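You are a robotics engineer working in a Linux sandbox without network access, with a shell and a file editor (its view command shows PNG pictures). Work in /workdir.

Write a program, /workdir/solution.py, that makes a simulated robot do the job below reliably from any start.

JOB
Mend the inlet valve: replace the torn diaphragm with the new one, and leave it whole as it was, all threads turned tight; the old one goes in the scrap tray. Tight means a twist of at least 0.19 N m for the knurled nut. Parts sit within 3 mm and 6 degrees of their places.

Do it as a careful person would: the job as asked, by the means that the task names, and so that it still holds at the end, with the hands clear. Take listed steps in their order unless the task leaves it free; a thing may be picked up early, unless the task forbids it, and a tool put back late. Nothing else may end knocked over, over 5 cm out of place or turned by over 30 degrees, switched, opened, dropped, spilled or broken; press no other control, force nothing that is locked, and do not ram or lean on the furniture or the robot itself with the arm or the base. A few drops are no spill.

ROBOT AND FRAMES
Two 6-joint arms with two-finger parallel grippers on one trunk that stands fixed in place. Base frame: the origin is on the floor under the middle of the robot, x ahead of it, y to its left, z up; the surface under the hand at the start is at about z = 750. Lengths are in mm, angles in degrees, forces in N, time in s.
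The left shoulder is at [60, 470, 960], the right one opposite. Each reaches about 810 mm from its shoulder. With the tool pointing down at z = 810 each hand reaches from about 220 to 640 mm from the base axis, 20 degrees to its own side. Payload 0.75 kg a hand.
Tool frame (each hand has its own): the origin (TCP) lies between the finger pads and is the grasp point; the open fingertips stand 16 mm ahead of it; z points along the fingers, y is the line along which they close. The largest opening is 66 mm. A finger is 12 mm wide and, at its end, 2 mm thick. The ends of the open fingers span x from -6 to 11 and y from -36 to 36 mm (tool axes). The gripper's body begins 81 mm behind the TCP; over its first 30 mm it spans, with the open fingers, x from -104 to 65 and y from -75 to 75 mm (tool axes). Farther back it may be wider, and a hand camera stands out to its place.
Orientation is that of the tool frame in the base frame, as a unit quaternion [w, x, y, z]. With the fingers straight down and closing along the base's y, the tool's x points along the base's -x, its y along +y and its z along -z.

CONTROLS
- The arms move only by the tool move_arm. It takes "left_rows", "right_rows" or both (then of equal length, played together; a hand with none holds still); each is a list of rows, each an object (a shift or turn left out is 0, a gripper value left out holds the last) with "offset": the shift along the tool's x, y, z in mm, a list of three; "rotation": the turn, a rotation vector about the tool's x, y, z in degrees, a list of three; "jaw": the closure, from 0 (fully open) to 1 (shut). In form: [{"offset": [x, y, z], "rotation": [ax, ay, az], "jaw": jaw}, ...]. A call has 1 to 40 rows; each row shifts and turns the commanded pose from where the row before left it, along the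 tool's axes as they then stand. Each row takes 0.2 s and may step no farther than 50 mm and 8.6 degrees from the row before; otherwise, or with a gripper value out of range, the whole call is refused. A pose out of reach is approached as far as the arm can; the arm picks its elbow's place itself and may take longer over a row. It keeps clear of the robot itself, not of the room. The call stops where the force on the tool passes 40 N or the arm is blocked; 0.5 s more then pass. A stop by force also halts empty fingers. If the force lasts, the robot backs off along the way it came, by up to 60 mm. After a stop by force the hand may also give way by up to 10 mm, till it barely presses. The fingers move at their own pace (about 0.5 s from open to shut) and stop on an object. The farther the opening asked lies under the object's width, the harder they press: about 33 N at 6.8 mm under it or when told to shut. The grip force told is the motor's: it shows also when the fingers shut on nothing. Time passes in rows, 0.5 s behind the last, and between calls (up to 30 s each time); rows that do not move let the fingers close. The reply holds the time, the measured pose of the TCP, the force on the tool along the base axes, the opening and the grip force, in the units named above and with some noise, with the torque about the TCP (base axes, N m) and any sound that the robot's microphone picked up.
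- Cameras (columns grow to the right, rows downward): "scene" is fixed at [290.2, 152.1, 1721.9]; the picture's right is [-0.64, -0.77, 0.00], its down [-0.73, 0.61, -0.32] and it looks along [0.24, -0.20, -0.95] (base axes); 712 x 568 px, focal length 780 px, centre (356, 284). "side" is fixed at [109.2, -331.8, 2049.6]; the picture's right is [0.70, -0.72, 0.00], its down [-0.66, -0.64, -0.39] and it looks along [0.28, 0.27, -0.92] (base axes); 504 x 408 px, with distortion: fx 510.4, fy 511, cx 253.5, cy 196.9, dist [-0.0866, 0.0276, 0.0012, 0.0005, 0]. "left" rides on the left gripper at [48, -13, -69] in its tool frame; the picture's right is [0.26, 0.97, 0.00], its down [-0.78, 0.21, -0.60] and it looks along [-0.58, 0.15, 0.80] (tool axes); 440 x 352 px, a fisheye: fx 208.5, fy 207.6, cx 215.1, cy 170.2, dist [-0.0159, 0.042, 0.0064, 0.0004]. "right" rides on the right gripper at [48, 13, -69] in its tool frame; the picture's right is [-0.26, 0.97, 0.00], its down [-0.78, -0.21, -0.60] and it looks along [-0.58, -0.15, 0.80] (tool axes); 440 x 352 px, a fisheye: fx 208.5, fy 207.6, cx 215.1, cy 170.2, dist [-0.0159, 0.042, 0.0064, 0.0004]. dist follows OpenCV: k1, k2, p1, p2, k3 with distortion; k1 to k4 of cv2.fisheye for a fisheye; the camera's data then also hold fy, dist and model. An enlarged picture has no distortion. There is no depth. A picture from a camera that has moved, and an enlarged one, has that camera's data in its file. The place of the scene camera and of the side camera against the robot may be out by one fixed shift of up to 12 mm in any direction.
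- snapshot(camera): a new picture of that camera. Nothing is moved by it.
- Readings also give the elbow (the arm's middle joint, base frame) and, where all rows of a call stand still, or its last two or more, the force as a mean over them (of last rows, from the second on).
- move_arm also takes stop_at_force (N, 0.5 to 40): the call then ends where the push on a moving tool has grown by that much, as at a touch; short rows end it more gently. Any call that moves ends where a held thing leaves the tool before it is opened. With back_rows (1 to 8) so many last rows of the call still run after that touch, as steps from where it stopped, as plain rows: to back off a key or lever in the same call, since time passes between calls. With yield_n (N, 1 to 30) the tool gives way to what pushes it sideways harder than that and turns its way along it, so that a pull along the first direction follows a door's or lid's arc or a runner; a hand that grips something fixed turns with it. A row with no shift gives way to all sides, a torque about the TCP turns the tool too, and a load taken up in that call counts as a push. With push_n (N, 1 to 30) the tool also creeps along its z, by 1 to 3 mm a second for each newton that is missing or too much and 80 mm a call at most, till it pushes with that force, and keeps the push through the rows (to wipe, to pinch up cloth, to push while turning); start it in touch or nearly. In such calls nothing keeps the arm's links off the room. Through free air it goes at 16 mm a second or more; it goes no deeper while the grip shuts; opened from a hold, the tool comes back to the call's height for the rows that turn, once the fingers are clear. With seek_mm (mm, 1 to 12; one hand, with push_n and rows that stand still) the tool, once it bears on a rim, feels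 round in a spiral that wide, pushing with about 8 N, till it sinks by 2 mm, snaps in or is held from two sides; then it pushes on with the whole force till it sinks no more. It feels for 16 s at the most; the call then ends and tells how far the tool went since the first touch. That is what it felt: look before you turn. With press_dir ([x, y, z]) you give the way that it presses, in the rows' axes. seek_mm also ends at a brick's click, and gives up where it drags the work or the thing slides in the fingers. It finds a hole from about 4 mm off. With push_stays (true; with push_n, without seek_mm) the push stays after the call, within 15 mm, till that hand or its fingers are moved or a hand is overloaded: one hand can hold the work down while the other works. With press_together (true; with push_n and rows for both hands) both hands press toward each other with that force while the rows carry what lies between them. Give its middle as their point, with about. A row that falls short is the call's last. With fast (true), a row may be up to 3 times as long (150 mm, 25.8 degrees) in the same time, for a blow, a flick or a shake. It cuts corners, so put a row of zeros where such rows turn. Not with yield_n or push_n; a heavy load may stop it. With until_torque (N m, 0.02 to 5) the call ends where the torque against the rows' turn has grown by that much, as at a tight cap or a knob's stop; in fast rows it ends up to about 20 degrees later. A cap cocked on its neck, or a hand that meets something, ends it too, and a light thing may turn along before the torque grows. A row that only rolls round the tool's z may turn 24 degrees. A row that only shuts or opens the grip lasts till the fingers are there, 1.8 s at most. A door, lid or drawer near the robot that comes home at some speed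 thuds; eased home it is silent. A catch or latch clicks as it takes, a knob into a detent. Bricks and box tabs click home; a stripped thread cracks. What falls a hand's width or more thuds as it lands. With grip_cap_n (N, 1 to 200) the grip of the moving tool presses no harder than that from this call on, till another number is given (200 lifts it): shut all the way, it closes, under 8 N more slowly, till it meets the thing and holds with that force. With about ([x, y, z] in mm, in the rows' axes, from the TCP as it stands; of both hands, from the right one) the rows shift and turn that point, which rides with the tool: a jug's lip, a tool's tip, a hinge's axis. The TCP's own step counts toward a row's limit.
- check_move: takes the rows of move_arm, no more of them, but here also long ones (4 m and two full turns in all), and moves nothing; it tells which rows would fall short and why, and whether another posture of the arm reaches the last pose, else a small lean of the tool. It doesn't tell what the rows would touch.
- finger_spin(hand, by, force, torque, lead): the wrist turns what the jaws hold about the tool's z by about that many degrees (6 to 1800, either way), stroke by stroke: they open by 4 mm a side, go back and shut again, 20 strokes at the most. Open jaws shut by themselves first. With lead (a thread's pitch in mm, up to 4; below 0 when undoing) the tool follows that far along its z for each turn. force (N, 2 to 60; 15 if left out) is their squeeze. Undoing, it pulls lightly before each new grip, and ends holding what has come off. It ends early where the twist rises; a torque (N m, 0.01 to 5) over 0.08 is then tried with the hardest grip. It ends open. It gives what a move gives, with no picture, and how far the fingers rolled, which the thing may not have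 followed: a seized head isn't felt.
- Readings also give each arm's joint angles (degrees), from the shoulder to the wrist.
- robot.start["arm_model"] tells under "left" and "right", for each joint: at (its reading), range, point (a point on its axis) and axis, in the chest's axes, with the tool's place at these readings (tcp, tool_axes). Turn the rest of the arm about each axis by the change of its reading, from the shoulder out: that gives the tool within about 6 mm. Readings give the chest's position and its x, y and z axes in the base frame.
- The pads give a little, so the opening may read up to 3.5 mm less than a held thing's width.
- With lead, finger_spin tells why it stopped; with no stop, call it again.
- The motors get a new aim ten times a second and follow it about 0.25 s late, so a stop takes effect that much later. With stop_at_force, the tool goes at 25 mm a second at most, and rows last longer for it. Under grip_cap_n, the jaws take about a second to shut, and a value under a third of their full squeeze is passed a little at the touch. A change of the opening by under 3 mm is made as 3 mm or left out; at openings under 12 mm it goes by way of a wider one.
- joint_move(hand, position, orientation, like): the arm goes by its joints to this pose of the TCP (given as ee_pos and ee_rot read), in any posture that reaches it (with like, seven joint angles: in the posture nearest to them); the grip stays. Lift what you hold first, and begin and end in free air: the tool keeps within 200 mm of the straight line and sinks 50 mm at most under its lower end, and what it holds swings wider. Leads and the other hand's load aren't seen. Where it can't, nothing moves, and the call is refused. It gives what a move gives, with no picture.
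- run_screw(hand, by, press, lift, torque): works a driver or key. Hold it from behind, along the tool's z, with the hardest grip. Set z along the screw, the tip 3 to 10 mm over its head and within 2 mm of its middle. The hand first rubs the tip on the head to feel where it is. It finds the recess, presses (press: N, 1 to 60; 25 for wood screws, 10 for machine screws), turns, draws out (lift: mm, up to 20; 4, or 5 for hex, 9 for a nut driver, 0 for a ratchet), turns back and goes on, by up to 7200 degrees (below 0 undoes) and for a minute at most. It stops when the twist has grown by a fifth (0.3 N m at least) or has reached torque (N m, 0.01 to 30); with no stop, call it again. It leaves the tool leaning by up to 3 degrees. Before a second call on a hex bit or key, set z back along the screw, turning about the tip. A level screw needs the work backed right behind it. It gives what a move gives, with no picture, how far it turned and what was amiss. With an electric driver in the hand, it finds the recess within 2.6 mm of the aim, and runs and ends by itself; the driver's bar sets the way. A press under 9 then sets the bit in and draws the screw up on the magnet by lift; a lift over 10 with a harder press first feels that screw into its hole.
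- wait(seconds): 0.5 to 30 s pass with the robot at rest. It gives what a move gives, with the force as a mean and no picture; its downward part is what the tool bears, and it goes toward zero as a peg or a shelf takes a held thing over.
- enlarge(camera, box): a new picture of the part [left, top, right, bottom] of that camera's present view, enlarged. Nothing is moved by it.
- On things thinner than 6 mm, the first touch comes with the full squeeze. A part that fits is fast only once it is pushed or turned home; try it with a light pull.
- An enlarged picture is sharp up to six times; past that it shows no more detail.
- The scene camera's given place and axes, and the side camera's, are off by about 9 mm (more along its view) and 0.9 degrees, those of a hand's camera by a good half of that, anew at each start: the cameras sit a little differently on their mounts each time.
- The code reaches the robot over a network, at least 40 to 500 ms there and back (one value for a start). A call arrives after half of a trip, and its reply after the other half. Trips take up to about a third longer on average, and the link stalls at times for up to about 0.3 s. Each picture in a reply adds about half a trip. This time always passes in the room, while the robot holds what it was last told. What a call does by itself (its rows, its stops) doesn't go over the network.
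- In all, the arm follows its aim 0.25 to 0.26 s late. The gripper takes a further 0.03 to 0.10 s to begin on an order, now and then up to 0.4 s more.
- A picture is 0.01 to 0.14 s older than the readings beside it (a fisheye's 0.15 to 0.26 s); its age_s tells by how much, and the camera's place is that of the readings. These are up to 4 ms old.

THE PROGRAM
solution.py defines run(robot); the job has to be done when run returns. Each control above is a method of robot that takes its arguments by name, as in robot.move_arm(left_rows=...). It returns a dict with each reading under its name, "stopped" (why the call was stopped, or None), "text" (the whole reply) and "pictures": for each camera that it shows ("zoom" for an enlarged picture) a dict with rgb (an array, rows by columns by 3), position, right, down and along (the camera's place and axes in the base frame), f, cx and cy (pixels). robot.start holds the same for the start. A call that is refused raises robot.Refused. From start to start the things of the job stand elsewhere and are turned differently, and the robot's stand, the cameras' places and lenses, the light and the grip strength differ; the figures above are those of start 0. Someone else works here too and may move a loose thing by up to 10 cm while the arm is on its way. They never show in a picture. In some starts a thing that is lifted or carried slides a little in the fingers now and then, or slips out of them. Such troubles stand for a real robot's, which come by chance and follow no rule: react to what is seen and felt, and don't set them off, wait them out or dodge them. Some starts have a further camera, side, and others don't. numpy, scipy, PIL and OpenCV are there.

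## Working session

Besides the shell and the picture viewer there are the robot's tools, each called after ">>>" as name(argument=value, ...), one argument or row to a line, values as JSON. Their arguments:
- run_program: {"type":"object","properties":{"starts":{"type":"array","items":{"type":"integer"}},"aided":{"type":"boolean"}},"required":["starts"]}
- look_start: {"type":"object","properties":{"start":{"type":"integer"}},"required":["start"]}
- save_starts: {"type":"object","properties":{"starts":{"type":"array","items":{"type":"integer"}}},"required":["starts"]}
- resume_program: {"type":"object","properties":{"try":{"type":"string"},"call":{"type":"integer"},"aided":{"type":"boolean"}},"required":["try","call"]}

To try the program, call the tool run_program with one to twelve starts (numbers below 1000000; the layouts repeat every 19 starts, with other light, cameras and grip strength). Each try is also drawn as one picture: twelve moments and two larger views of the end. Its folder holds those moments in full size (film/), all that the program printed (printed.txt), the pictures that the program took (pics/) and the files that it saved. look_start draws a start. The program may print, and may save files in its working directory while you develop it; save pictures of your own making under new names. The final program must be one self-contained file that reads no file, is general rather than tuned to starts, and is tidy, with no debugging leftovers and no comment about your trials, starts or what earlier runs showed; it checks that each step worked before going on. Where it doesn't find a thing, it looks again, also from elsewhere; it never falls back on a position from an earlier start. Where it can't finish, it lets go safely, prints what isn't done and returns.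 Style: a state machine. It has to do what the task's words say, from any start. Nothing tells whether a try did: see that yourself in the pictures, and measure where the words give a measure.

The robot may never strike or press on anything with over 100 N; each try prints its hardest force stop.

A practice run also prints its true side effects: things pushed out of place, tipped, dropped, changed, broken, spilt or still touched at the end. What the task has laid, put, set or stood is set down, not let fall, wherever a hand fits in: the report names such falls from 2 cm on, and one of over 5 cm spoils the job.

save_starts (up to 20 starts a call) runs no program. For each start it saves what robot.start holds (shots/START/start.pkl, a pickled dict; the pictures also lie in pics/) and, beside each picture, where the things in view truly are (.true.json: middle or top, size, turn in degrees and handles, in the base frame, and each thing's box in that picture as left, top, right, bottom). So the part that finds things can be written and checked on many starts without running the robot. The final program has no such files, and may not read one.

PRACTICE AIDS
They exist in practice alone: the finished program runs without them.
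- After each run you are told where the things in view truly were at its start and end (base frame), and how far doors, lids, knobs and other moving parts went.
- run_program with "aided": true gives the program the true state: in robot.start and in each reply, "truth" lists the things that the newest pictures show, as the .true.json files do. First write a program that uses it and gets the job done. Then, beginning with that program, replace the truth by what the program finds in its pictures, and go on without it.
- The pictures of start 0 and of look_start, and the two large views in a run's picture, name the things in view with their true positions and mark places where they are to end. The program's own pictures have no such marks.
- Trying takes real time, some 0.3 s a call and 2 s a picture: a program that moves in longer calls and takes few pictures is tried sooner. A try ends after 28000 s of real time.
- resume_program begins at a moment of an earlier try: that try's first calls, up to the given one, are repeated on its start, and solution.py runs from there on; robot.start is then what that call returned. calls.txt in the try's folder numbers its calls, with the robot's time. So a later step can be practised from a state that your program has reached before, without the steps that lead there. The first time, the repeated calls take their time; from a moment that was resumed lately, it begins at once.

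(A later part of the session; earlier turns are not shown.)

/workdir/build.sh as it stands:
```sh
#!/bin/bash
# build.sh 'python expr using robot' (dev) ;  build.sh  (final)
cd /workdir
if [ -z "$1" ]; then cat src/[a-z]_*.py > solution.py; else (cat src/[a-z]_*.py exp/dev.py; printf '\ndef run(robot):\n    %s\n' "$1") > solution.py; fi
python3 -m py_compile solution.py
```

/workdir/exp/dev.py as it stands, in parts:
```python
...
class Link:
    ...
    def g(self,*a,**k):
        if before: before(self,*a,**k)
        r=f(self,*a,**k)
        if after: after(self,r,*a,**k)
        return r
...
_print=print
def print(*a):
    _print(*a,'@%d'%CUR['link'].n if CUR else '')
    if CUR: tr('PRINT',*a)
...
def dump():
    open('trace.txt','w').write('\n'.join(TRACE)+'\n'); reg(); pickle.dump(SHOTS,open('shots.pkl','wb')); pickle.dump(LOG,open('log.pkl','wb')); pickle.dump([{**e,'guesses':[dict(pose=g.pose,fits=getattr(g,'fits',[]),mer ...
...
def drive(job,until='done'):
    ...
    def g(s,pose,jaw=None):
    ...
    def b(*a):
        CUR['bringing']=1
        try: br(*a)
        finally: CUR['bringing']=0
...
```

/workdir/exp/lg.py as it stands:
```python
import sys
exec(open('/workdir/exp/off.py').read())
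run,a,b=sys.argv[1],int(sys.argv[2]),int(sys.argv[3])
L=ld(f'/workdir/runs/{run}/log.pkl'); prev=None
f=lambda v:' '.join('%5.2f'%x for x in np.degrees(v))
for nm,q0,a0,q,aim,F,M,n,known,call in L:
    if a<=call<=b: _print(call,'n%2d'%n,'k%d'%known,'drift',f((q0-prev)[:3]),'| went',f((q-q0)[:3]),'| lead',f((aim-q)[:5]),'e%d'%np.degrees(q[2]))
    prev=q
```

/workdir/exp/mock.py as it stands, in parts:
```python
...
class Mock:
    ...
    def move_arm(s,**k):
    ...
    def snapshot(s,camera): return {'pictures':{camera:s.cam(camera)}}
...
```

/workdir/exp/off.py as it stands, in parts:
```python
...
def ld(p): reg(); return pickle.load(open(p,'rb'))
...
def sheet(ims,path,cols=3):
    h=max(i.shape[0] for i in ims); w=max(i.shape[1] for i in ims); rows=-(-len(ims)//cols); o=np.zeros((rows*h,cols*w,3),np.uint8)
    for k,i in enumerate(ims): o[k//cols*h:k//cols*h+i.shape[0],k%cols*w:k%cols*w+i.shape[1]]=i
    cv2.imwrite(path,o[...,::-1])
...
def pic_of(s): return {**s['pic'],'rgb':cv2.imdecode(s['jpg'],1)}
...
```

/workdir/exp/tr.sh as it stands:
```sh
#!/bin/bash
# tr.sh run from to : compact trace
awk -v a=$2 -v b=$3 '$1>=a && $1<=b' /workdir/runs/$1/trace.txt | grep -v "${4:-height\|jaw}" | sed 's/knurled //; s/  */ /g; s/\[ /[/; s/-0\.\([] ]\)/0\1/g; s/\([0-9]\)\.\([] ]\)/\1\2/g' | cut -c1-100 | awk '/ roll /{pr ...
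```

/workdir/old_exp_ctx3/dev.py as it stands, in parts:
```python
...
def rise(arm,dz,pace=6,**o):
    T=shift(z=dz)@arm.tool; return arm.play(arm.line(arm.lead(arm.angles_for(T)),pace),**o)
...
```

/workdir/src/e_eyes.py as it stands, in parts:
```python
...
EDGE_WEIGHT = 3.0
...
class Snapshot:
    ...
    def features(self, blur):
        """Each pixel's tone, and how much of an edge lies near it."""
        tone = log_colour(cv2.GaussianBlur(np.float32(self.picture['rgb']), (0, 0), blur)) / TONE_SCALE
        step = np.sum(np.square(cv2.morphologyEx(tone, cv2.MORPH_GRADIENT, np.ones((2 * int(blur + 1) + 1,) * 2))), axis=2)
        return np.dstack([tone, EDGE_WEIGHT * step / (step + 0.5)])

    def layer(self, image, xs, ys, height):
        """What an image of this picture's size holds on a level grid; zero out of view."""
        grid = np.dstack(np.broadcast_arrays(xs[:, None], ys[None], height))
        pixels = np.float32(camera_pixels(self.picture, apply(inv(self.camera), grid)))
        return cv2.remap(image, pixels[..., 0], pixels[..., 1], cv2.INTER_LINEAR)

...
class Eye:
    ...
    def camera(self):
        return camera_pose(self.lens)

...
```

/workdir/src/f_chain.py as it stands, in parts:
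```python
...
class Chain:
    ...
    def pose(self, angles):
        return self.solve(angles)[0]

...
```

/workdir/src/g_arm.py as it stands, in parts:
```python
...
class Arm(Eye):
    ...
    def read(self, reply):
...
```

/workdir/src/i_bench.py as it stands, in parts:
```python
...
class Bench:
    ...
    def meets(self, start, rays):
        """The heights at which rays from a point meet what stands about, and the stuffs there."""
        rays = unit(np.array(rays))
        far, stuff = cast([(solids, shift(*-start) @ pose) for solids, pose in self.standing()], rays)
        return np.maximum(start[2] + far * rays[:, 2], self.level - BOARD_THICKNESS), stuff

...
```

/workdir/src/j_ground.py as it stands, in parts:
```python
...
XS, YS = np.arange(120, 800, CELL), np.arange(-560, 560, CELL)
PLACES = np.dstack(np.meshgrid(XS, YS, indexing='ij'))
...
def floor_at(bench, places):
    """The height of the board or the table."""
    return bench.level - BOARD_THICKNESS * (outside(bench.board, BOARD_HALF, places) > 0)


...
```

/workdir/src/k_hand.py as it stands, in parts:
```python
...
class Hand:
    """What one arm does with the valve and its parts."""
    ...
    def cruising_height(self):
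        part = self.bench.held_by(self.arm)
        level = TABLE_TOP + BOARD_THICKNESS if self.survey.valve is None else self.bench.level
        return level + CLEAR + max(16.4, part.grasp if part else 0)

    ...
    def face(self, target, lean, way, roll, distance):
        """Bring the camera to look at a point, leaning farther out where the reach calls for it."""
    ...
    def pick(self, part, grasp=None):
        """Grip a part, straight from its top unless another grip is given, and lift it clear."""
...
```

```bash
cd /workdir && cat > /tmp/a.py <<'E'
exec(open('/workdir/exp/off.py').read())
S=ld('/workdir/runs/050_start133/shots.pkl')
ids=[87,88,89,100,103,105]
sheet([pic_of(S[i])['rgb'] for i in ids],'/tmp/o.png',3)
for i in [80,84,85,86,87,88,89,99,103,105]:
    _print(i,S[i]['tag'],[(t['name'],t['centre']) for t in S[i]['truth'] or [] if 'spring' in t['name'] or 'plunger' in t['name']])
E
python3 -W ignore /tmp/a.py; exp/tr.sh 050_start133 385 414
```

```text
80 coil []
84 bonnet@hand []
85 bonnet []
86 new diaphragm []
87 valve [('plunger', [487.0, -162.0, 819.0])]
88 valve [('plunger', [487.0, -162.0, 819.0])]
89 plunger@hand [('plunger', [487.0, -163.0, 837.0])]
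99 new diaphragm [('plunger', [474.0, -360.0, 808.0])]
103 plunger [('plunger', [474.0, -359.0, 789.0])]
105 plunger [('plunger', [474.0, -359.0, 789.0])]
 386 sink left 5.8 [1.4 -0.5] F 14.8
 390 see#80 r coil 0.83 n214 [-0.6 0.3 0.5 0.4 -0.1 -0.2]
 390 PICK right bonnet t 585
 395 see#81 r valve 0.90 n282 [0.4 -0.5 -0.5 0.1 0 0.1]
 397 see#82 r valve 0.90 n243 [-0.8 0.5 -0.3 0.1 0 0 ]
 398 settle [-0.5 0.4 -0.6]
 402 see#83 r bonnet@hand 0.99 n101 [0.5 -0.1 0.5 0.1 -0.7 0 ]
 402 spot bonnet [316 -160 749]
 402 SET_DOWN right bonnet t 604
 407 see#84 r bonnet@hand 0.97 n98 [0.5 -0.2 0.4 0.1 -0.8 0.1]
 408 settle [0.4 -0.9 0.2]
 410 sink left 3.2 [0.2 0.1] F 11.1
 414 see#85 r bonnet 0.99 n145 [0 0.8 0.4 -0.1 0.2 -0.1]
 414 === STATE move_plunger t 617
```

View /tmp/o.png

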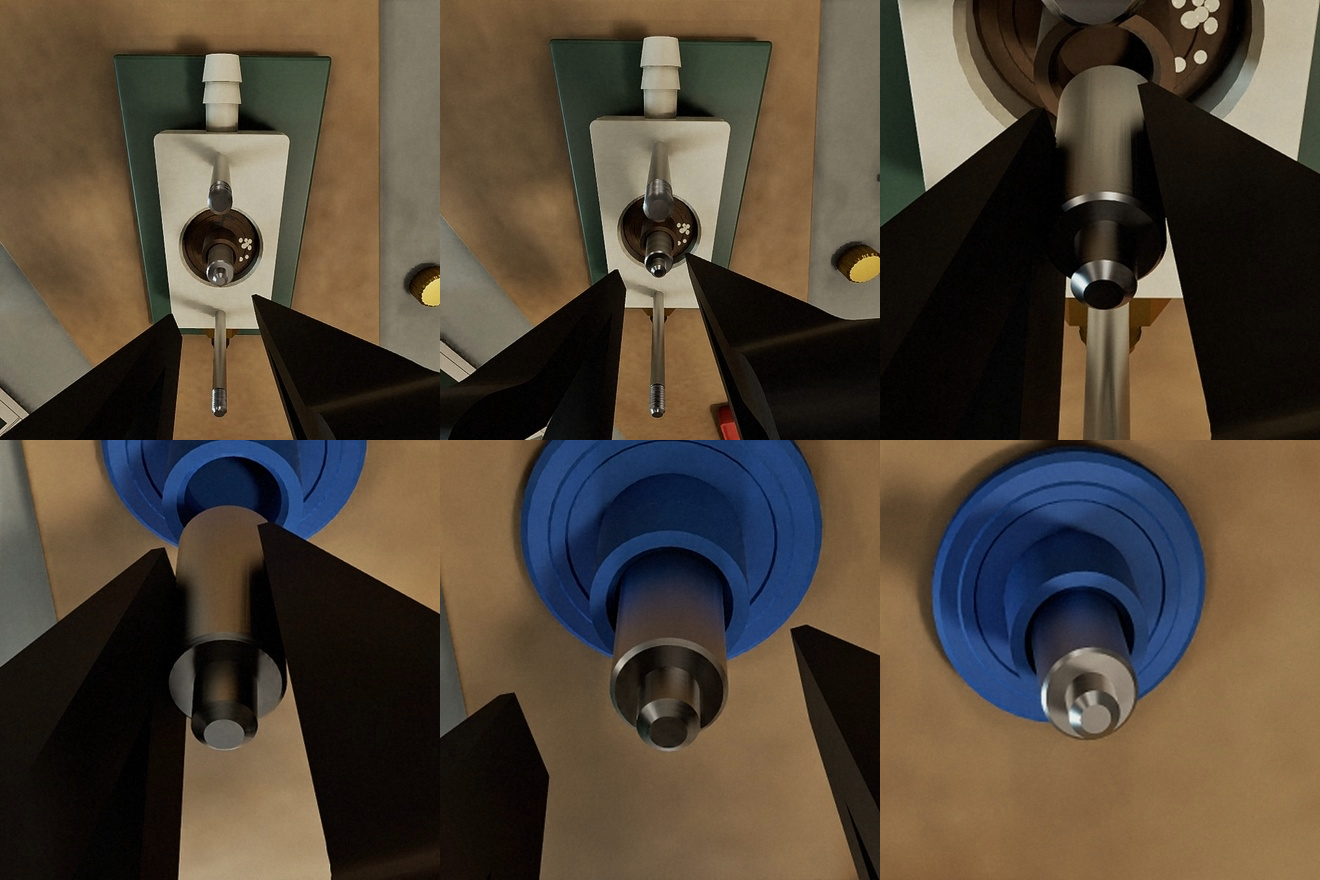

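```bash
cd /workdir && cat > /tmp/a.py <<'E'
exec(open('/workdir/exp/off.py').read())
S=ld('/workdir/runs/050_start133/shots.pkl')
ids=[81,82,83,84,85,106]
sheet([pic_of(S[i])['rgb'] for i in ids],'/tmp/o.png',3)
_print([(i,S[i]['call'],t['centre']) for i in range(len(S)) for t in S[i]['truth'] or [] if 'spring' in t['name']])
for i in [82,83,84,85,len(S)-1]:
    _print(i,S[i]['tag'],[(t['name'],t['centre'],t.get('size')) for t in S[i]['truth'] or []])
E
python3 -W ignore /tmp/a.py; sed -n 396,414p runs/050_start133/calls.txt; python3 -W ignore exp/lg.py 050_start133 397 412
```

```text
[]
396 594.4 s move_arm
397 594.5 s enlarge
398 595.8 s move_arm
399 596.8 s move_arm
400 600.1 s move_arm
401 603.5 s move_arm
402 603.6 s enlarge
403 604.9 s move_arm
404 605.6 s joint_move
405 607.9 s move_arm
406 609.9 s move_arm
407 610.0 s enlarge
408 611.2 s move_arm
409 612.3 s move_arm
410 613.3 s move_arm
411 614.3 s move_arm
412 615.1 s move_arm
413 616.9 s move_arm
414 617.0 s enlarge
398 n 3 k1 drift  0.03  0.02  0.00 | went -0.06  1.41  1.93 | lead  0.00 -0.48  0.22  0.21 -0.43 e62
399 n 1 k1 drift  0.00  0.00  0.00 | went  0.02 -0.01  0.04 | lead -0.02 -0.47  0.19  0.14 -0.35 e62
400 n13 k1 drift  0.00  0.00  0.00 | went  0.02  0.09 -0.88 | lead -0.06 -2.22 -0.63  0.07  0.10 e62
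401 n14 k1 drift  0.00  0.00  0.00 | went -0.00 -2.97 -9.51 | lead -0.06 -2.43 -1.16 -0.09  0.41 e52
403 n 2 k1 drift  0.02 -0.05  0.07 | went  0.00 -0.26 -3.77 | lead -0.08 -2.21 -1.40  0.01  0.67 e48
405 n 8 k1 drift  0.01 -0.08 -0.22 | went 14.59 -29.61 46.83 | lead  0.09 -2.04  0.53  0.10 -0.57 e95
406 n 7 k1 drift  0.00  0.00  0.00 | went  0.09 10.18 11.80 | lead  0.03  0.03 -0.29  0.25 -0.12 e107
408 n 3 k1 drift  0.03 -0.04  0.04 | went  0.00  3.04  0.64 | lead -0.06 -0.03 -0.35 -0.02  0.21 e107
409 n 2 k1 drift  0.00  0.00  0.00 | went -0.04  1.19  0.04 | lead -0.03 -0.26 -0.53 -0.08  0.03 e107
410 n 2 k1 drift  0.00  0.00  0.00 | went  0.03  0.33 -0.05 | lead -0.06  0.30 -0.09  0.17 -0.75 e107
411 n 2 k1 drift  0.00  0.00  0.00 | went -0.00  0.02 -0.23 | lead -0.07 -0.82 -0.48 -0.06 -0.43 e107
412 n 1 k1 drift  0.00  0.00  0.00 | went -0.03  0.01 -0.03 | lead -0.04 -0.83 -0.45  0.20 -0.29 e107Traceback (most recent call last):
  File "/tmp/a.py", line 7, in <module>
    _print(i,S[i]['tag'],[(t['name'],t['centre'],t.get('size')) for t in S[i]['truth'] or []])
                                     ~^^^^^^^^^^
KeyError: 'centre'
```

View /tmp/o.png

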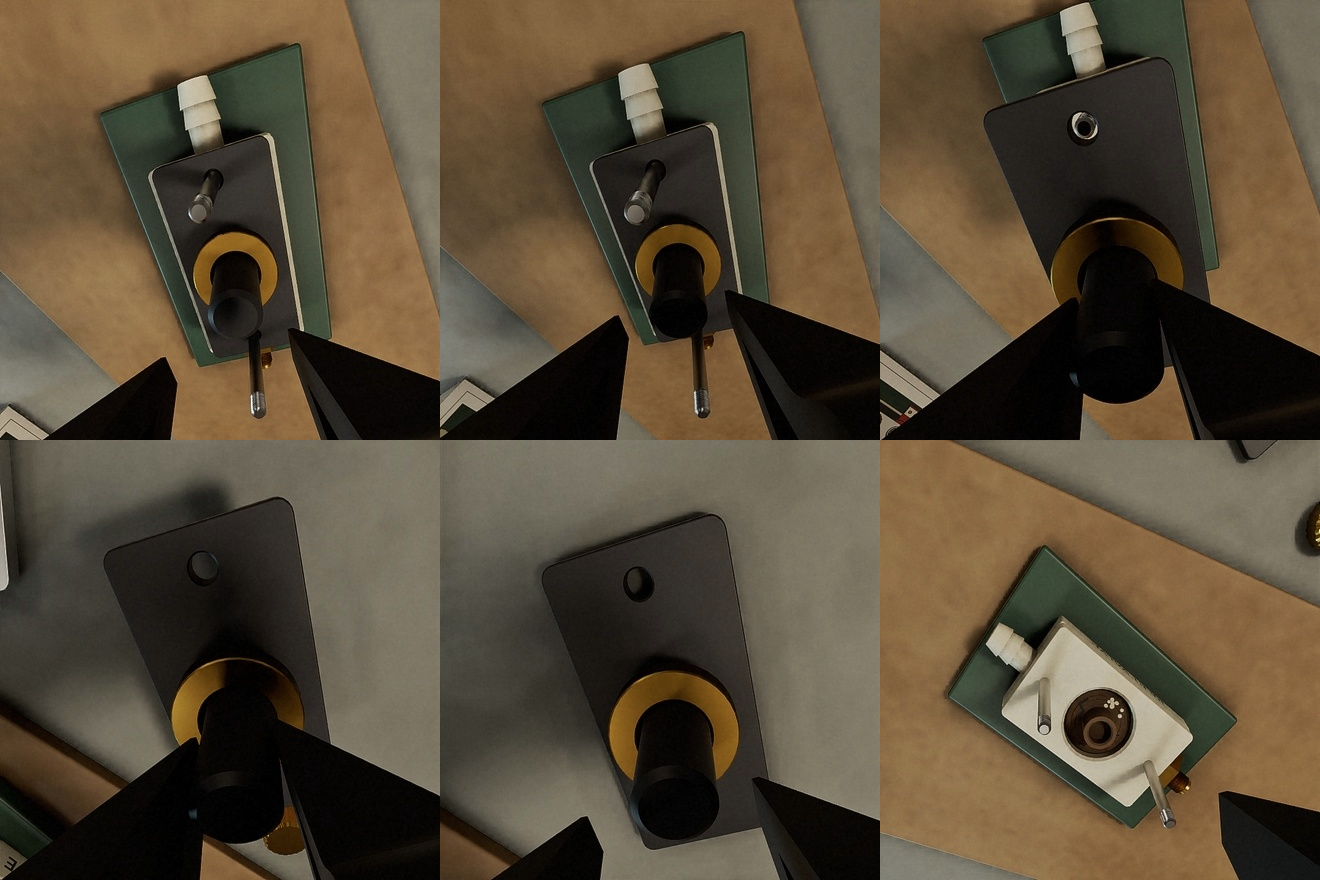

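```bash
cd /workdir && sed -n 120,200p exp/dev.py && cat >> exp/dev.py <<'E'
def where(job,tag):
    l=CUR['link']
    for cam in [c.name for c in job.cameras]+['left','right']:
        r=l.snapshot(camera=cam)
        _print(tag,cam,[(t['name'],t.get('centre'),t.get('size')) for t in r.get('truth') or [] if 'spring' in t['name'] or 'bonnet' in t['name']])
def probe133(job):
    h=job.worker; b=job.bench
    where(job,'down')
    p=b.bonnet.local.copy()
    h.pick(b.bonnet); h.arm.rise(h.cruising_height(),20.0)
    where(job,'lifted')
    o=job.helper; o.face(b.pose(b.bonnet)[:3,3]*[1,1,0]+[0,0,760],40,0,0,300)
    where(job,'lifted2')
    dump()
E
./build.sh "probe133(load(robot,'/workdir/runs/050_start133/s0414_move_plunger.pkl'))"
```

```text
            ok=[goal@turn(z=z*DEG)@turn(y=tilt*DEG) for z in(0,30,-30,60,-60,90,-90,130,-130,180)]
            ok=[t for t in ok if arm.reaches(t,25) and np.all(np.abs(arm.angles_for(t)[3:5])<np.radians([120,115]))]
            arm.travel(ok[0] if ok else arm.eased(goal)); tr('SPILL',part.name,tilt,d,_pose(s.bench.pose(part)))
            arm.open_to(min(arm.opening+14,66)); arm.play([arm.aim]*3); arm.travel(arm.eased(goal)); arm.open_to(0); raise Trouble('spilt '+part.name)
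        go(s,pose,jaw)
    Hand.go=g
    br=Job.bring
    def b(*a):
        CUR['bringing']=1
        try: br(*a)
        finally: CUR['bringing']=0
    Job.bring=b; globals()['TRIES']=5
    return job
def drill(job,plan):
    """spill each part from the ground, find it and stand it up"""
    todo=[]; spill(job,todo)
    for item in plan:
        part=[p for p in job.bench.parts if item[0] in p.name][0]; todo[:]=[item]; job.state=job.interrupted='build_up'; t0=CUR['link'].n
        if part in job.bench.nuts: job.bench.parts[:2]=job.bench.parts[1::-1]
        try:
            try: job.use(job.worker).pick(part); job.worker.go(job.worker.arm.tool)
            except Trouble as t: tr('TROUBLE',t); job.state='recover'
            job.recover()
            for p in job.bench.lying():
                if p in(part,job.bench.plunger,job.bench.spring): job.bring(p,job.worker)
            print(item,'ok',_pose(part.local),'from',t0)
        except (Trouble,job.refused) as t:
            print(item,'FAILED',t,'from',t0); job.leave()
        except Exception as e:
            tb=traceback.extract_tb(e.__traceback__); print('CRASH',repr(e)[:200],' < '.join('%s:%d'%(f.name,f.lineno) for f in tb[::-1])); break
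        dump()
    job.leave(); job.worker.scan(job.survey.valve[:3,3]+[-60,-80,0]); dump()
```

>>> resume_program(
  try="050_start133",
  call=414,
  aided=true,
)

```text
start 133: the program crashed; ended at 634 s after 21 calls; force stops 0; side effects: inlet bonnet is still touched; picture: runs/051_start133/film.png
truly, at the start (base frame, mm): inlet valve body middle [527.0, -127.0, 816.0], turned -110.0 degrees; new diaphragm middle [475.0, -358.0, 770.0], turned -3.0 degrees; valve bonnet middle [527.0, -127.0, 832.0], turned -110.0 degrees; spacer ring middle [527.0, -127.0, 819.0], turned -110.0 degrees; solenoid coil middle [516.0, -123.0, 839.0], turned -110.0 degrees; yoke plate middle [527.0, -127.0, 857.0], turned -110.0 degrees; coil plug middle [494.0, -114.0, 842.0], turned -110.0 degrees; knurled nut middle [540.0, -91.0, 869.0], turned -110.0 degrees; knurled nut middle [514.0, -162.0, 869.0], turned -110.0 degrees; inlet scrap top [448.0, 134.0, 763.0], turned -89.0 degrees; scrap tray middle [448.0, 134.0, 770.0], turned -89.0 degrees; inlet valve parts board middle [510.0, -80.0, 754.0], turned -89.0 degrees
truly, at the end (base frame, mm): inlet valve body middle [487.0, -162.0, 816.0], turned -107.0 degrees; new diaphragm middle [474.0, -359.0, 770.0], turned -3.0 degrees; plunger middle [487.0, -162.0, 819.0], turned -107.0 degrees; return spring middle [308.0, -165.0, 756.0], turned -121.0 degrees; valve bonnet middle [307.0, -166.0, 937.0], turned -120.0 degrees; spacer ring middle [307.0, -166.0, 925.0], turned -119.0 degrees; solenoid coil middle [455.0, -464.0, 765.0], turned -151.0 degrees; yoke plate middle [311.0, -275.0, 754.0], turned -150.0 degrees; coil plug middle [443.0, -444.0, 768.0], turned -151.0 degrees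; knurled nut middle [359.0, -80.0, 757.0], turned 5.0 degrees; knurled nut middle [551.0, -323.0, 766.0], turned -25.0 degrees; torn diaphragm middle [487.0, -162.0, 800.0], turned -107.0 degrees; inlet scrap top [447.0, 133.0, 763.0], turned -89.0 degrees; inlet valve parts board middle [509.0, -81.0, 754.0], turned -89.0 degrees; scrap tray middle [447.0, 133.0, 770.0], turned -89.0 degrees; green shorts middle [702.0, 429.0, 781.0], its own corners (two of the hem, then the upper outer ends) [[742.0, 475.0, 751.0], [636.0, 456.0, 751.0], [624.0, 444.0, 784.0], [699.0, 534.0, 752.0]], the middle of its top edge [622.0, 394.0, 807.0], 22% lying open
down scene [('valve bonnet', [307.0, -164.0, 781.0], [96.0, 50.0, 62.0])]
down side [('valve bonnet', [307.0, -164.0, 781.0], [96.0, 50.0, 62.0])]
down left [('valve bonnet', [307.0, -164.0, 781.0], [96.0, 50.0, 62.0])]
down right [('valve bonnet', [307.0, -164.0, 781.0], [96.0, 50.0, 62.0])]
lifted scene [('return spring', [308.0, -165.0, 756.0], [12.0, 12.0, 13.0]), ('valve bonnet', [307.0, -166.0, 937.0], [96.0, 50.0, 62.0])]
lifted side [('return spring', [308.0, -165.0, 756.0], [12.0, 12.0, 13.0]), ('valve bonnet', [307.0, -166.0, 937.0], [96.0, 50.0, 62.0])]
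lifted left [('return spring', [308.0, -165.0, 756.0], [12.0, 12.0, 13.0]), ('valve bonnet', [307.0, -166.0, 937.0], [96.0, 50.0, 62.0])]
lifted right [('return spring', [308.0, -165.0, 756.0], [12.0, 12.0, 13.0]), ('valve bonnet', [307.0, -166.0, 937.0], [96.0, 50.0, 62.0])]
Traceback (most recent call last):
  File "solution.py", line 2565, in run
    probe133(load(robot,'/workdir/runs/050_start133/s0414_move_plunger.pkl'))
    ~~~~~~~~^^^^^^^^^^^^^^^^^^^^^^^^^^^^^^^^^^^^^^^^^^^^^^^^^^^^^^^^^^^^^^^^^
  File "solution.py", line 2560, in probe133
    o=job.helper; o.face(b.pose(b.bonnet)[:3,3]*[1,1,0]+[0,0,760],40,0,0,300)
                  ~~~~~~^^^^^^^^^^^^^^^^^^^^^^^^^^^^^^^^^^^^^^^^^^^^^^^^^^^^^
  File "solution.py", line 1525, in face
    raise Trouble(f'the {arm.name} arm gets no view of a place')
<run_path>.Trouble: the left arm gets no view of a place
```

```bash
cd /workdir
ls runs/051_start133/pics | tail -12; cat >> exp/dev.py <<'E'
def probe133b(job):
    h=job.worker; b=job.bench
    lg=Hand.let_go
    def f(s,part,host):
        if part is b.bonnet:
            s.arm.rise(s.cruising_height(),20.0); where(job,'lifted unopened'); raise SystemError
        lg(s,part,host)
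    Hand.let_go=f
    drive(job,'move_plunger')
E
./build.sh "probe133b(load(robot,'/workdir/runs/050_start133/s0341_strip.pkl'))"
```

```text
471_zoom.json
471_zoom.png
476_zoom.json
476_zoom.png
478_scene.json
478_scene.png
479_side.json
479_side.png
480_left.json
480_left.png
481_right.json
481_right.png
```

>>> resume_program(
  try="050_start133",
  call=341,
  aided=true,
)

```text
start 133: the program ran to its end; ended at 618 s after 77 calls; force stops 0; side effects: inlet bonnet is still touched; picture: runs/052_start133/film.png
truly, at the start (base frame, mm): inlet valve body middle [527.0, -127.0, 816.0], turned -110.0 degrees; new diaphragm middle [475.0, -358.0, 770.0], turned -3.0 degrees; valve bonnet middle [527.0, -127.0, 832.0], turned -110.0 degrees; spacer ring middle [527.0, -127.0, 819.0], turned -110.0 degrees; solenoid coil middle [516.0, -123.0, 839.0], turned -110.0 degrees; yoke plate middle [527.0, -127.0, 857.0], turned -110.0 degrees; coil plug middle [494.0, -114.0, 842.0], turned -110.0 degrees; knurled nut middle [540.0, -91.0, 869.0], turned -110.0 degrees; knurled nut middle [514.0, -162.0, 869.0], turned -110.0 degrees; inlet scrap top [448.0, 134.0, 763.0], turned -89.0 degrees; scrap tray middle [448.0, 134.0, 770.0], turned -89.0 degrees; inlet valve parts board middle [510.0, -80.0, 754.0], turned -89.0 degrees
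truly, at the end (base frame, mm): inlet valve body middle [487.0, -162.0, 816.0], turned -107.0 degrees; new diaphragm middle [474.0, -359.0, 770.0], turned -3.0 degrees; plunger middle [487.0, -162.0, 819.0], turned -107.0 degrees; return spring middle [488.0, -162.0, 835.0], turned -107.0 degrees; valve bonnet middle [306.0, -159.0, 939.0], turned -120.0 degrees; spacer ring middle [306.0, -160.0, 927.0], turned -121.0 degrees; solenoid coil middle [454.0, -463.0, 765.0], turned -151.0 degrees; yoke plate middle [312.0, -274.0, 754.0], turned -150.0 degrees; coil plug middle [443.0, -443.0, 768.0], turned -151.0 degrees; knurled nut middle [359.0, -80.0, 757.0], turned 5.0 degrees; knurled nut middle [551.0, -323.0, 766.0], turned -25.0 degrees; torn diaphragm middle [487.0, -162.0, 800.0], turned -107.0 degrees; inlet scrap top [447.0, 133.0, 763.0], turned -89.0 degrees; inlet valve parts board middle [509.0, -81.0, 754.0], turned -89.0 degrees; scrap tray middle [447.0, 133.0, 770.0], turned -89.0 degrees; green shorts middle [702.0, 429.0, 781.0], its own corners (two of the hem, then the upper outer ends) [[742.0, 475.0, 751.0], [636.0, 456.0, 751.0], [624.0, 444.0, 784.0], [699.0, 534.0, 752.0]], the middle of its top edge [622.0, 394.0, 807.0], 22% lying open
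lifted unopened scene [('return spring', [488.0, -162.0, 835.0], [12.0, 12.0, 13.0]), ('valve bonnet', [306.0, -159.0, 939.0], [96.0, 50.0, 62.0])]
lifted unopened side [('return spring', [488.0, -162.0, 835.0], [12.0, 12.0, 13.0]), ('valve bonnet', [306.0, -159.0, 939.0], [96.0, 50.0, 62.0])]
lifted unopened left [('return spring', [488.0, -162.0, 835.0], [12.0, 12.0, 13.0]), ('valve bonnet', [306.0, -159.0, 939.0], [96.0, 50.0, 62.0])]
lifted unopened right [('return spring', [488.0, -162.0, 835.0], [12.0, 12.0, 13.0]), ('valve bonnet', [306.0, -159.0, 939.0], [96.0, 50.0, 62.0])]
CRASH SystemError() f:2568 < set_down:1790 < g:2424 < lay_aside:2236 < strip:2132 < step:2356 < drive:2503 @418
```

```bash
cd /workdir && cat > solution.py <<'E'
def run(robot):
    def where(tag):
        for cam in ('scene','right'):
            r=robot.snapshot(camera=cam)
            print(tag,cam,[(t['name'],t.get('centre')) for t in r.get('truth') or [] if 'spring' in t['name'] or 'bonnet' in t['name']])
    r=robot.move_arm(right_rows=[{'offset':[0,0,-8]}]*20); print(r['right_opening'])
    where('up')
E
python3 - <<'E'
import cv2,numpy as np
a=cv2.imread('/workdir/runs/051_start133/pics/481_right.png'); b=cv2.imread('/workdir/runs/051_start133/pics/478_scene.png')
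a=cv2.resize(a,None,fx=568/352,fy=568/352,interpolation=cv2.INTER_CUBIC)
cv2.imwrite('/tmp/o.png',np.hstack([a[:568],b]))
E
```

```text
(no output)
```

>>> resume_program(
  try="050_start133",
  call=410,
  aided=true,
)

```text
start 133: the program ran to its end; ended at 618 s after 3 calls; force stops 0; side effects: inlet bonnet is still touched; picture: runs/053_start133/film.png
truly, at the start (base frame, mm): inlet valve body middle [527.0, -127.0, 816.0], turned -110.0 degrees; new diaphragm middle [475.0, -358.0, 770.0], turned -3.0 degrees; valve bonnet middle [527.0, -127.0, 832.0], turned -110.0 degrees; spacer ring middle [527.0, -127.0, 819.0], turned -110.0 degrees; solenoid coil middle [516.0, -123.0, 839.0], turned -110.0 degrees; yoke plate middle [527.0, -127.0, 857.0], turned -110.0 degrees; coil plug middle [494.0, -114.0, 842.0], turned -110.0 degrees; knurled nut middle [540.0, -91.0, 869.0], turned -110.0 degrees; knurled nut middle [514.0, -162.0, 869.0], turned -110.0 degrees; inlet scrap top [448.0, 134.0, 763.0], turned -89.0 degrees; scrap tray middle [448.0, 134.0, 770.0], turned -89.0 degrees; inlet valve parts board middle [510.0, -80.0, 754.0], turned -89.0 degrees
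truly, at the end (base frame, mm): inlet valve body middle [487.0, -162.0, 816.0], turned -107.0 degrees; new diaphragm middle [474.0, -359.0, 770.0], turned -3.0 degrees; plunger middle [487.0, -162.0, 819.0], turned -107.0 degrees; valve bonnet middle [301.0, -158.0, 922.0], turned -119.0 degrees; spacer ring middle [301.0, -159.0, 909.0], turned -118.0 degrees; solenoid coil middle [455.0, -464.0, 765.0], turned -151.0 degrees; yoke plate middle [311.0, -275.0, 754.0], turned -150.0 degrees; coil plug middle [443.0, -444.0, 768.0], turned -151.0 degrees; knurled nut middle [359.0, -80.0, 757.0], turned 5.0 degrees; knurled nut middle [551.0, -323.0, 766.0], turned -25.0 degrees; torn diaphragm middle [487.0, -162.0, 800.0], turned -107.0 degrees; inlet scrap top [447.0, 133.0, 763.0], turned -89.0 degrees; inlet valve parts board middle [509.0, -81.0, 754.0], turned -89.0 degrees; scrap tray middle [447.0, 133.0, 770.0], turned -89.0 degrees; green shorts middle [702.0, 429.0, 781.0], its own corners (two of the hem, then the upper outer ends) [[742.0, 475.0, 751.0], [636.0, 456.0, 751.0], [624.0, 444.0, 784.0], [699.0, 534.0, 752.0]], the middle of its top edge [622.0, 394.0, 807.0], 22% lying open
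19.0
up scene [('valve bonnet', [301.0, -158.0, 922.0])]
up right [('valve bonnet', [301.0, -158.0, 922.0])]
```

View /tmp/o.png

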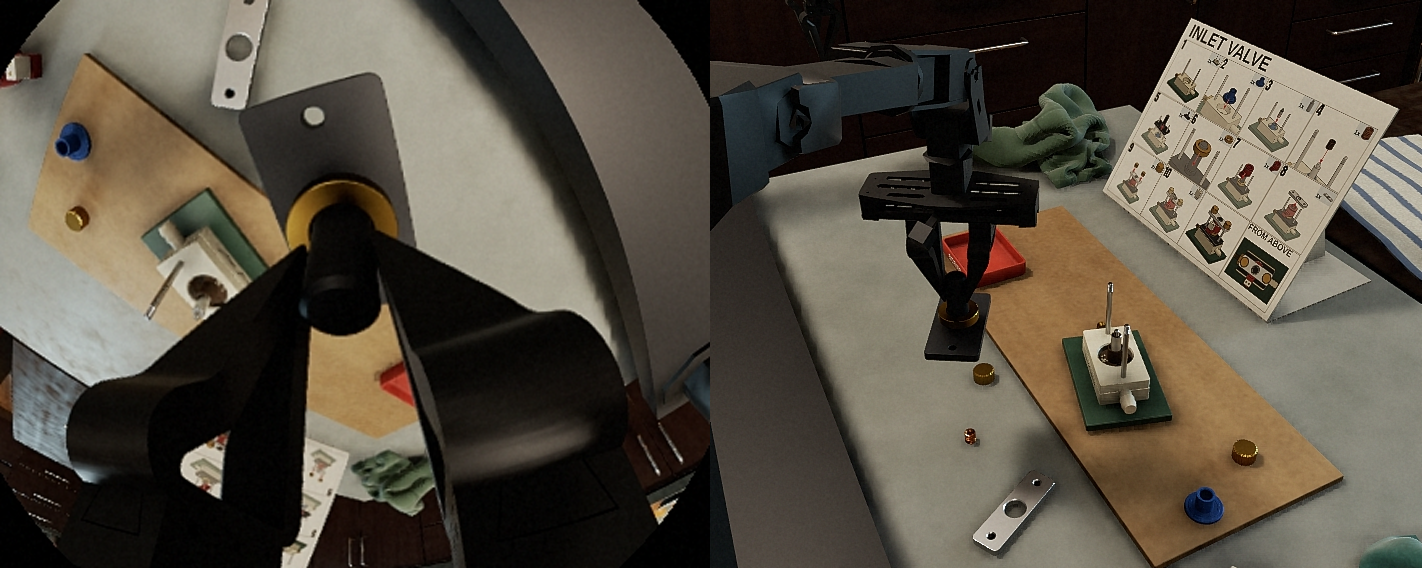

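```bash
cd /workdir && cat > solution.py <<'E'
def run(robot):
    def where(tag):
        for cam in ('scene','side'):
            r=robot.snapshot(camera=cam)
            print(tag,cam,[(t['name'],t.get('centre')) for t in r.get('truth') or [] if 'spring' in t['name'] or 'bonnet' in t['name'] or 'plunger' in t['name']])
    r=robot.move_arm(right_rows=[{'offset':[0,0,-3]}]*36); print(r['right_opening'],r['right_grip_force'])
    r=robot.move_arm(right_rows=[{'offset':[10,10,0]}]*8)
    where('up')
    r=robot.move_arm(right_rows=[{'offset':[0,0,-25]},{'offset':[0,0,25]}]*4)
    where('shaken')
E
```

```text
(no output)
```

>>> resume_program(
  try="050_start133",
  call=399,
  aided=true,
)

```text
start 133: the program ran to its end; ended at 610 s after 7 calls; force stops 0; side effects: inlet bonnet is still touched; picture: runs/054_start133/film.png
truly, at the start (base frame, mm): inlet valve body middle [527.0, -127.0, 816.0], turned -110.0 degrees; new diaphragm middle [475.0, -358.0, 770.0], turned -3.0 degrees; valve bonnet middle [527.0, -127.0, 832.0], turned -110.0 degrees; spacer ring middle [527.0, -127.0, 819.0], turned -110.0 degrees; solenoid coil middle [516.0, -123.0, 839.0], turned -110.0 degrees; yoke plate middle [527.0, -127.0, 857.0], turned -110.0 degrees; coil plug middle [494.0, -114.0, 842.0], turned -110.0 degrees; knurled nut middle [540.0, -91.0, 869.0], turned -110.0 degrees; knurled nut middle [514.0, -162.0, 869.0], turned -110.0 degrees; inlet scrap top [448.0, 134.0, 763.0], turned -89.0 degrees; scrap tray middle [448.0, 134.0, 770.0], turned -89.0 degrees; inlet valve parts board middle [510.0, -80.0, 754.0], turned -89.0 degrees
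truly, at the end (base frame, mm): inlet valve body middle [487.0, -162.0, 816.0], turned -107.0 degrees; new diaphragm middle [474.0, -359.0, 770.0], turned -3.0 degrees; plunger middle [487.0, -162.0, 819.0], turned -107.0 degrees; return spring middle [488.0, -163.0, 835.0], turned -107.0 degrees; valve bonnet middle [388.0, -210.0, 936.0], turned -107.0 degrees; spacer ring middle [389.0, -210.0, 923.0], turned -106.0 degrees; solenoid coil middle [455.0, -464.0, 765.0], turned -151.0 degrees; yoke plate middle [311.0, -275.0, 754.0], turned -150.0 degrees; coil plug middle [443.0, -444.0, 768.0], turned -151.0 degrees; knurled nut middle [359.0, -80.0, 757.0], turned 5.0 degrees; knurled nut middle [550.0, -323.0, 766.0], turned -25.0 degrees; torn diaphragm middle [487.0, -162.0, 800.0], turned -107.0 degrees; inlet scrap top [447.0, 133.0, 763.0], turned -89.0 degrees; inlet valve parts board middle [509.0, -81.0, 754.0], turned -89.0 degrees; scrap tray middle [447.0, 133.0, 770.0], turned -89.0 degrees; green shorts middle [702.0, 429.0, 781.0], its own corners (two of the hem, then the upper outer ends) [[742.0, 475.0, 751.0], [636.0, 456.0, 751.0], [624.0, 444.0, 784.0], [699.0, 534.0, 752.0]], the middle of its top edge [622.0, 394.0, 807.0], 22% lying open
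19.0 33.0
up scene [('plunger', [487.0, -162.0, 819.0]), ('return spring', [488.0, -163.0, 835.0]), ('valve bonnet', [389.0, -211.0, 933.0])]
up side [('plunger', [487.0, -162.0, 819.0]), ('return spring', [488.0, -163.0, 835.0]), ('valve bonnet', [389.0, -211.0, 933.0])]
shaken scene [('plunger', [487.0, -162.0, 819.0]), ('return spring', [488.0, -163.0, 835.0]), ('valve bonnet', [388.0, -210.0, 936.0])]
shaken side [('plunger', [487.0, -162.0, 819.0]), ('return spring', [488.0, -163.0, 835.0]), ('valve bonnet', [388.0, -210.0, 936.0])]
```

```bash
cd /workdir && cp -r src old_src_ctx8
cat > /tmp/odd.py <<'E'
exec(open('/workdir/exp/off.py').read())
job=ld('/workdir/runs/050_start133/s0458_recover.pkl'); b=job.bench; g=job.ground
sn=ld('/workdir/runs/050_start133/overview540.pkl')
b.nuts[0].lost=True
def odd(self,snapshots):
    bench=self.bench
    heights=floor_at(bench,PLACES)+5
    marks=[]
    for s in snapshots:
        eye=s.camera[:3,3]
        seen=s.layer(s.features(1.0),XS,YS,heights)
        stuff=bench.meets(eye,(np.dstack([PLACES,heights])-eye).reshape(-1,3))[1].reshape(heights.shape)
        hidden=(stuff>1)|(seen[...,0]<np.percentile(seen[self.room>0,0],85)-3.0)
        hidden=cv2.dilate(np.uint8(hidden),np.ones((7,7)))>0
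        marks.append(np.where(hidden,np.nan,seen[...,3]/EDGE_WEIGHT))
    return np.array(marks)
t=time.time(); m=odd(g,sn); _print(time.time()-t)
def col(a):
    o=np.dstack([np.nan_to_num(a)*255]*3); o[np.isnan(a)]=(0,0,90); return np.uint8(o)
ims=[col(a) for a in m]+[col(np.nanmin(m,0)),col(np.nanmedian(m,0)),col(np.where(g.room>4,np.nanmin(m,0),np.nan))]
sheet([cv2.resize(i[::-1,::-1],None,fx=1.6,fy=1.6) for i in ims],'/tmp/o.png',3)
E
python3 -W ignore /tmp/odd.py
```

```text
0.34112071990966797
```

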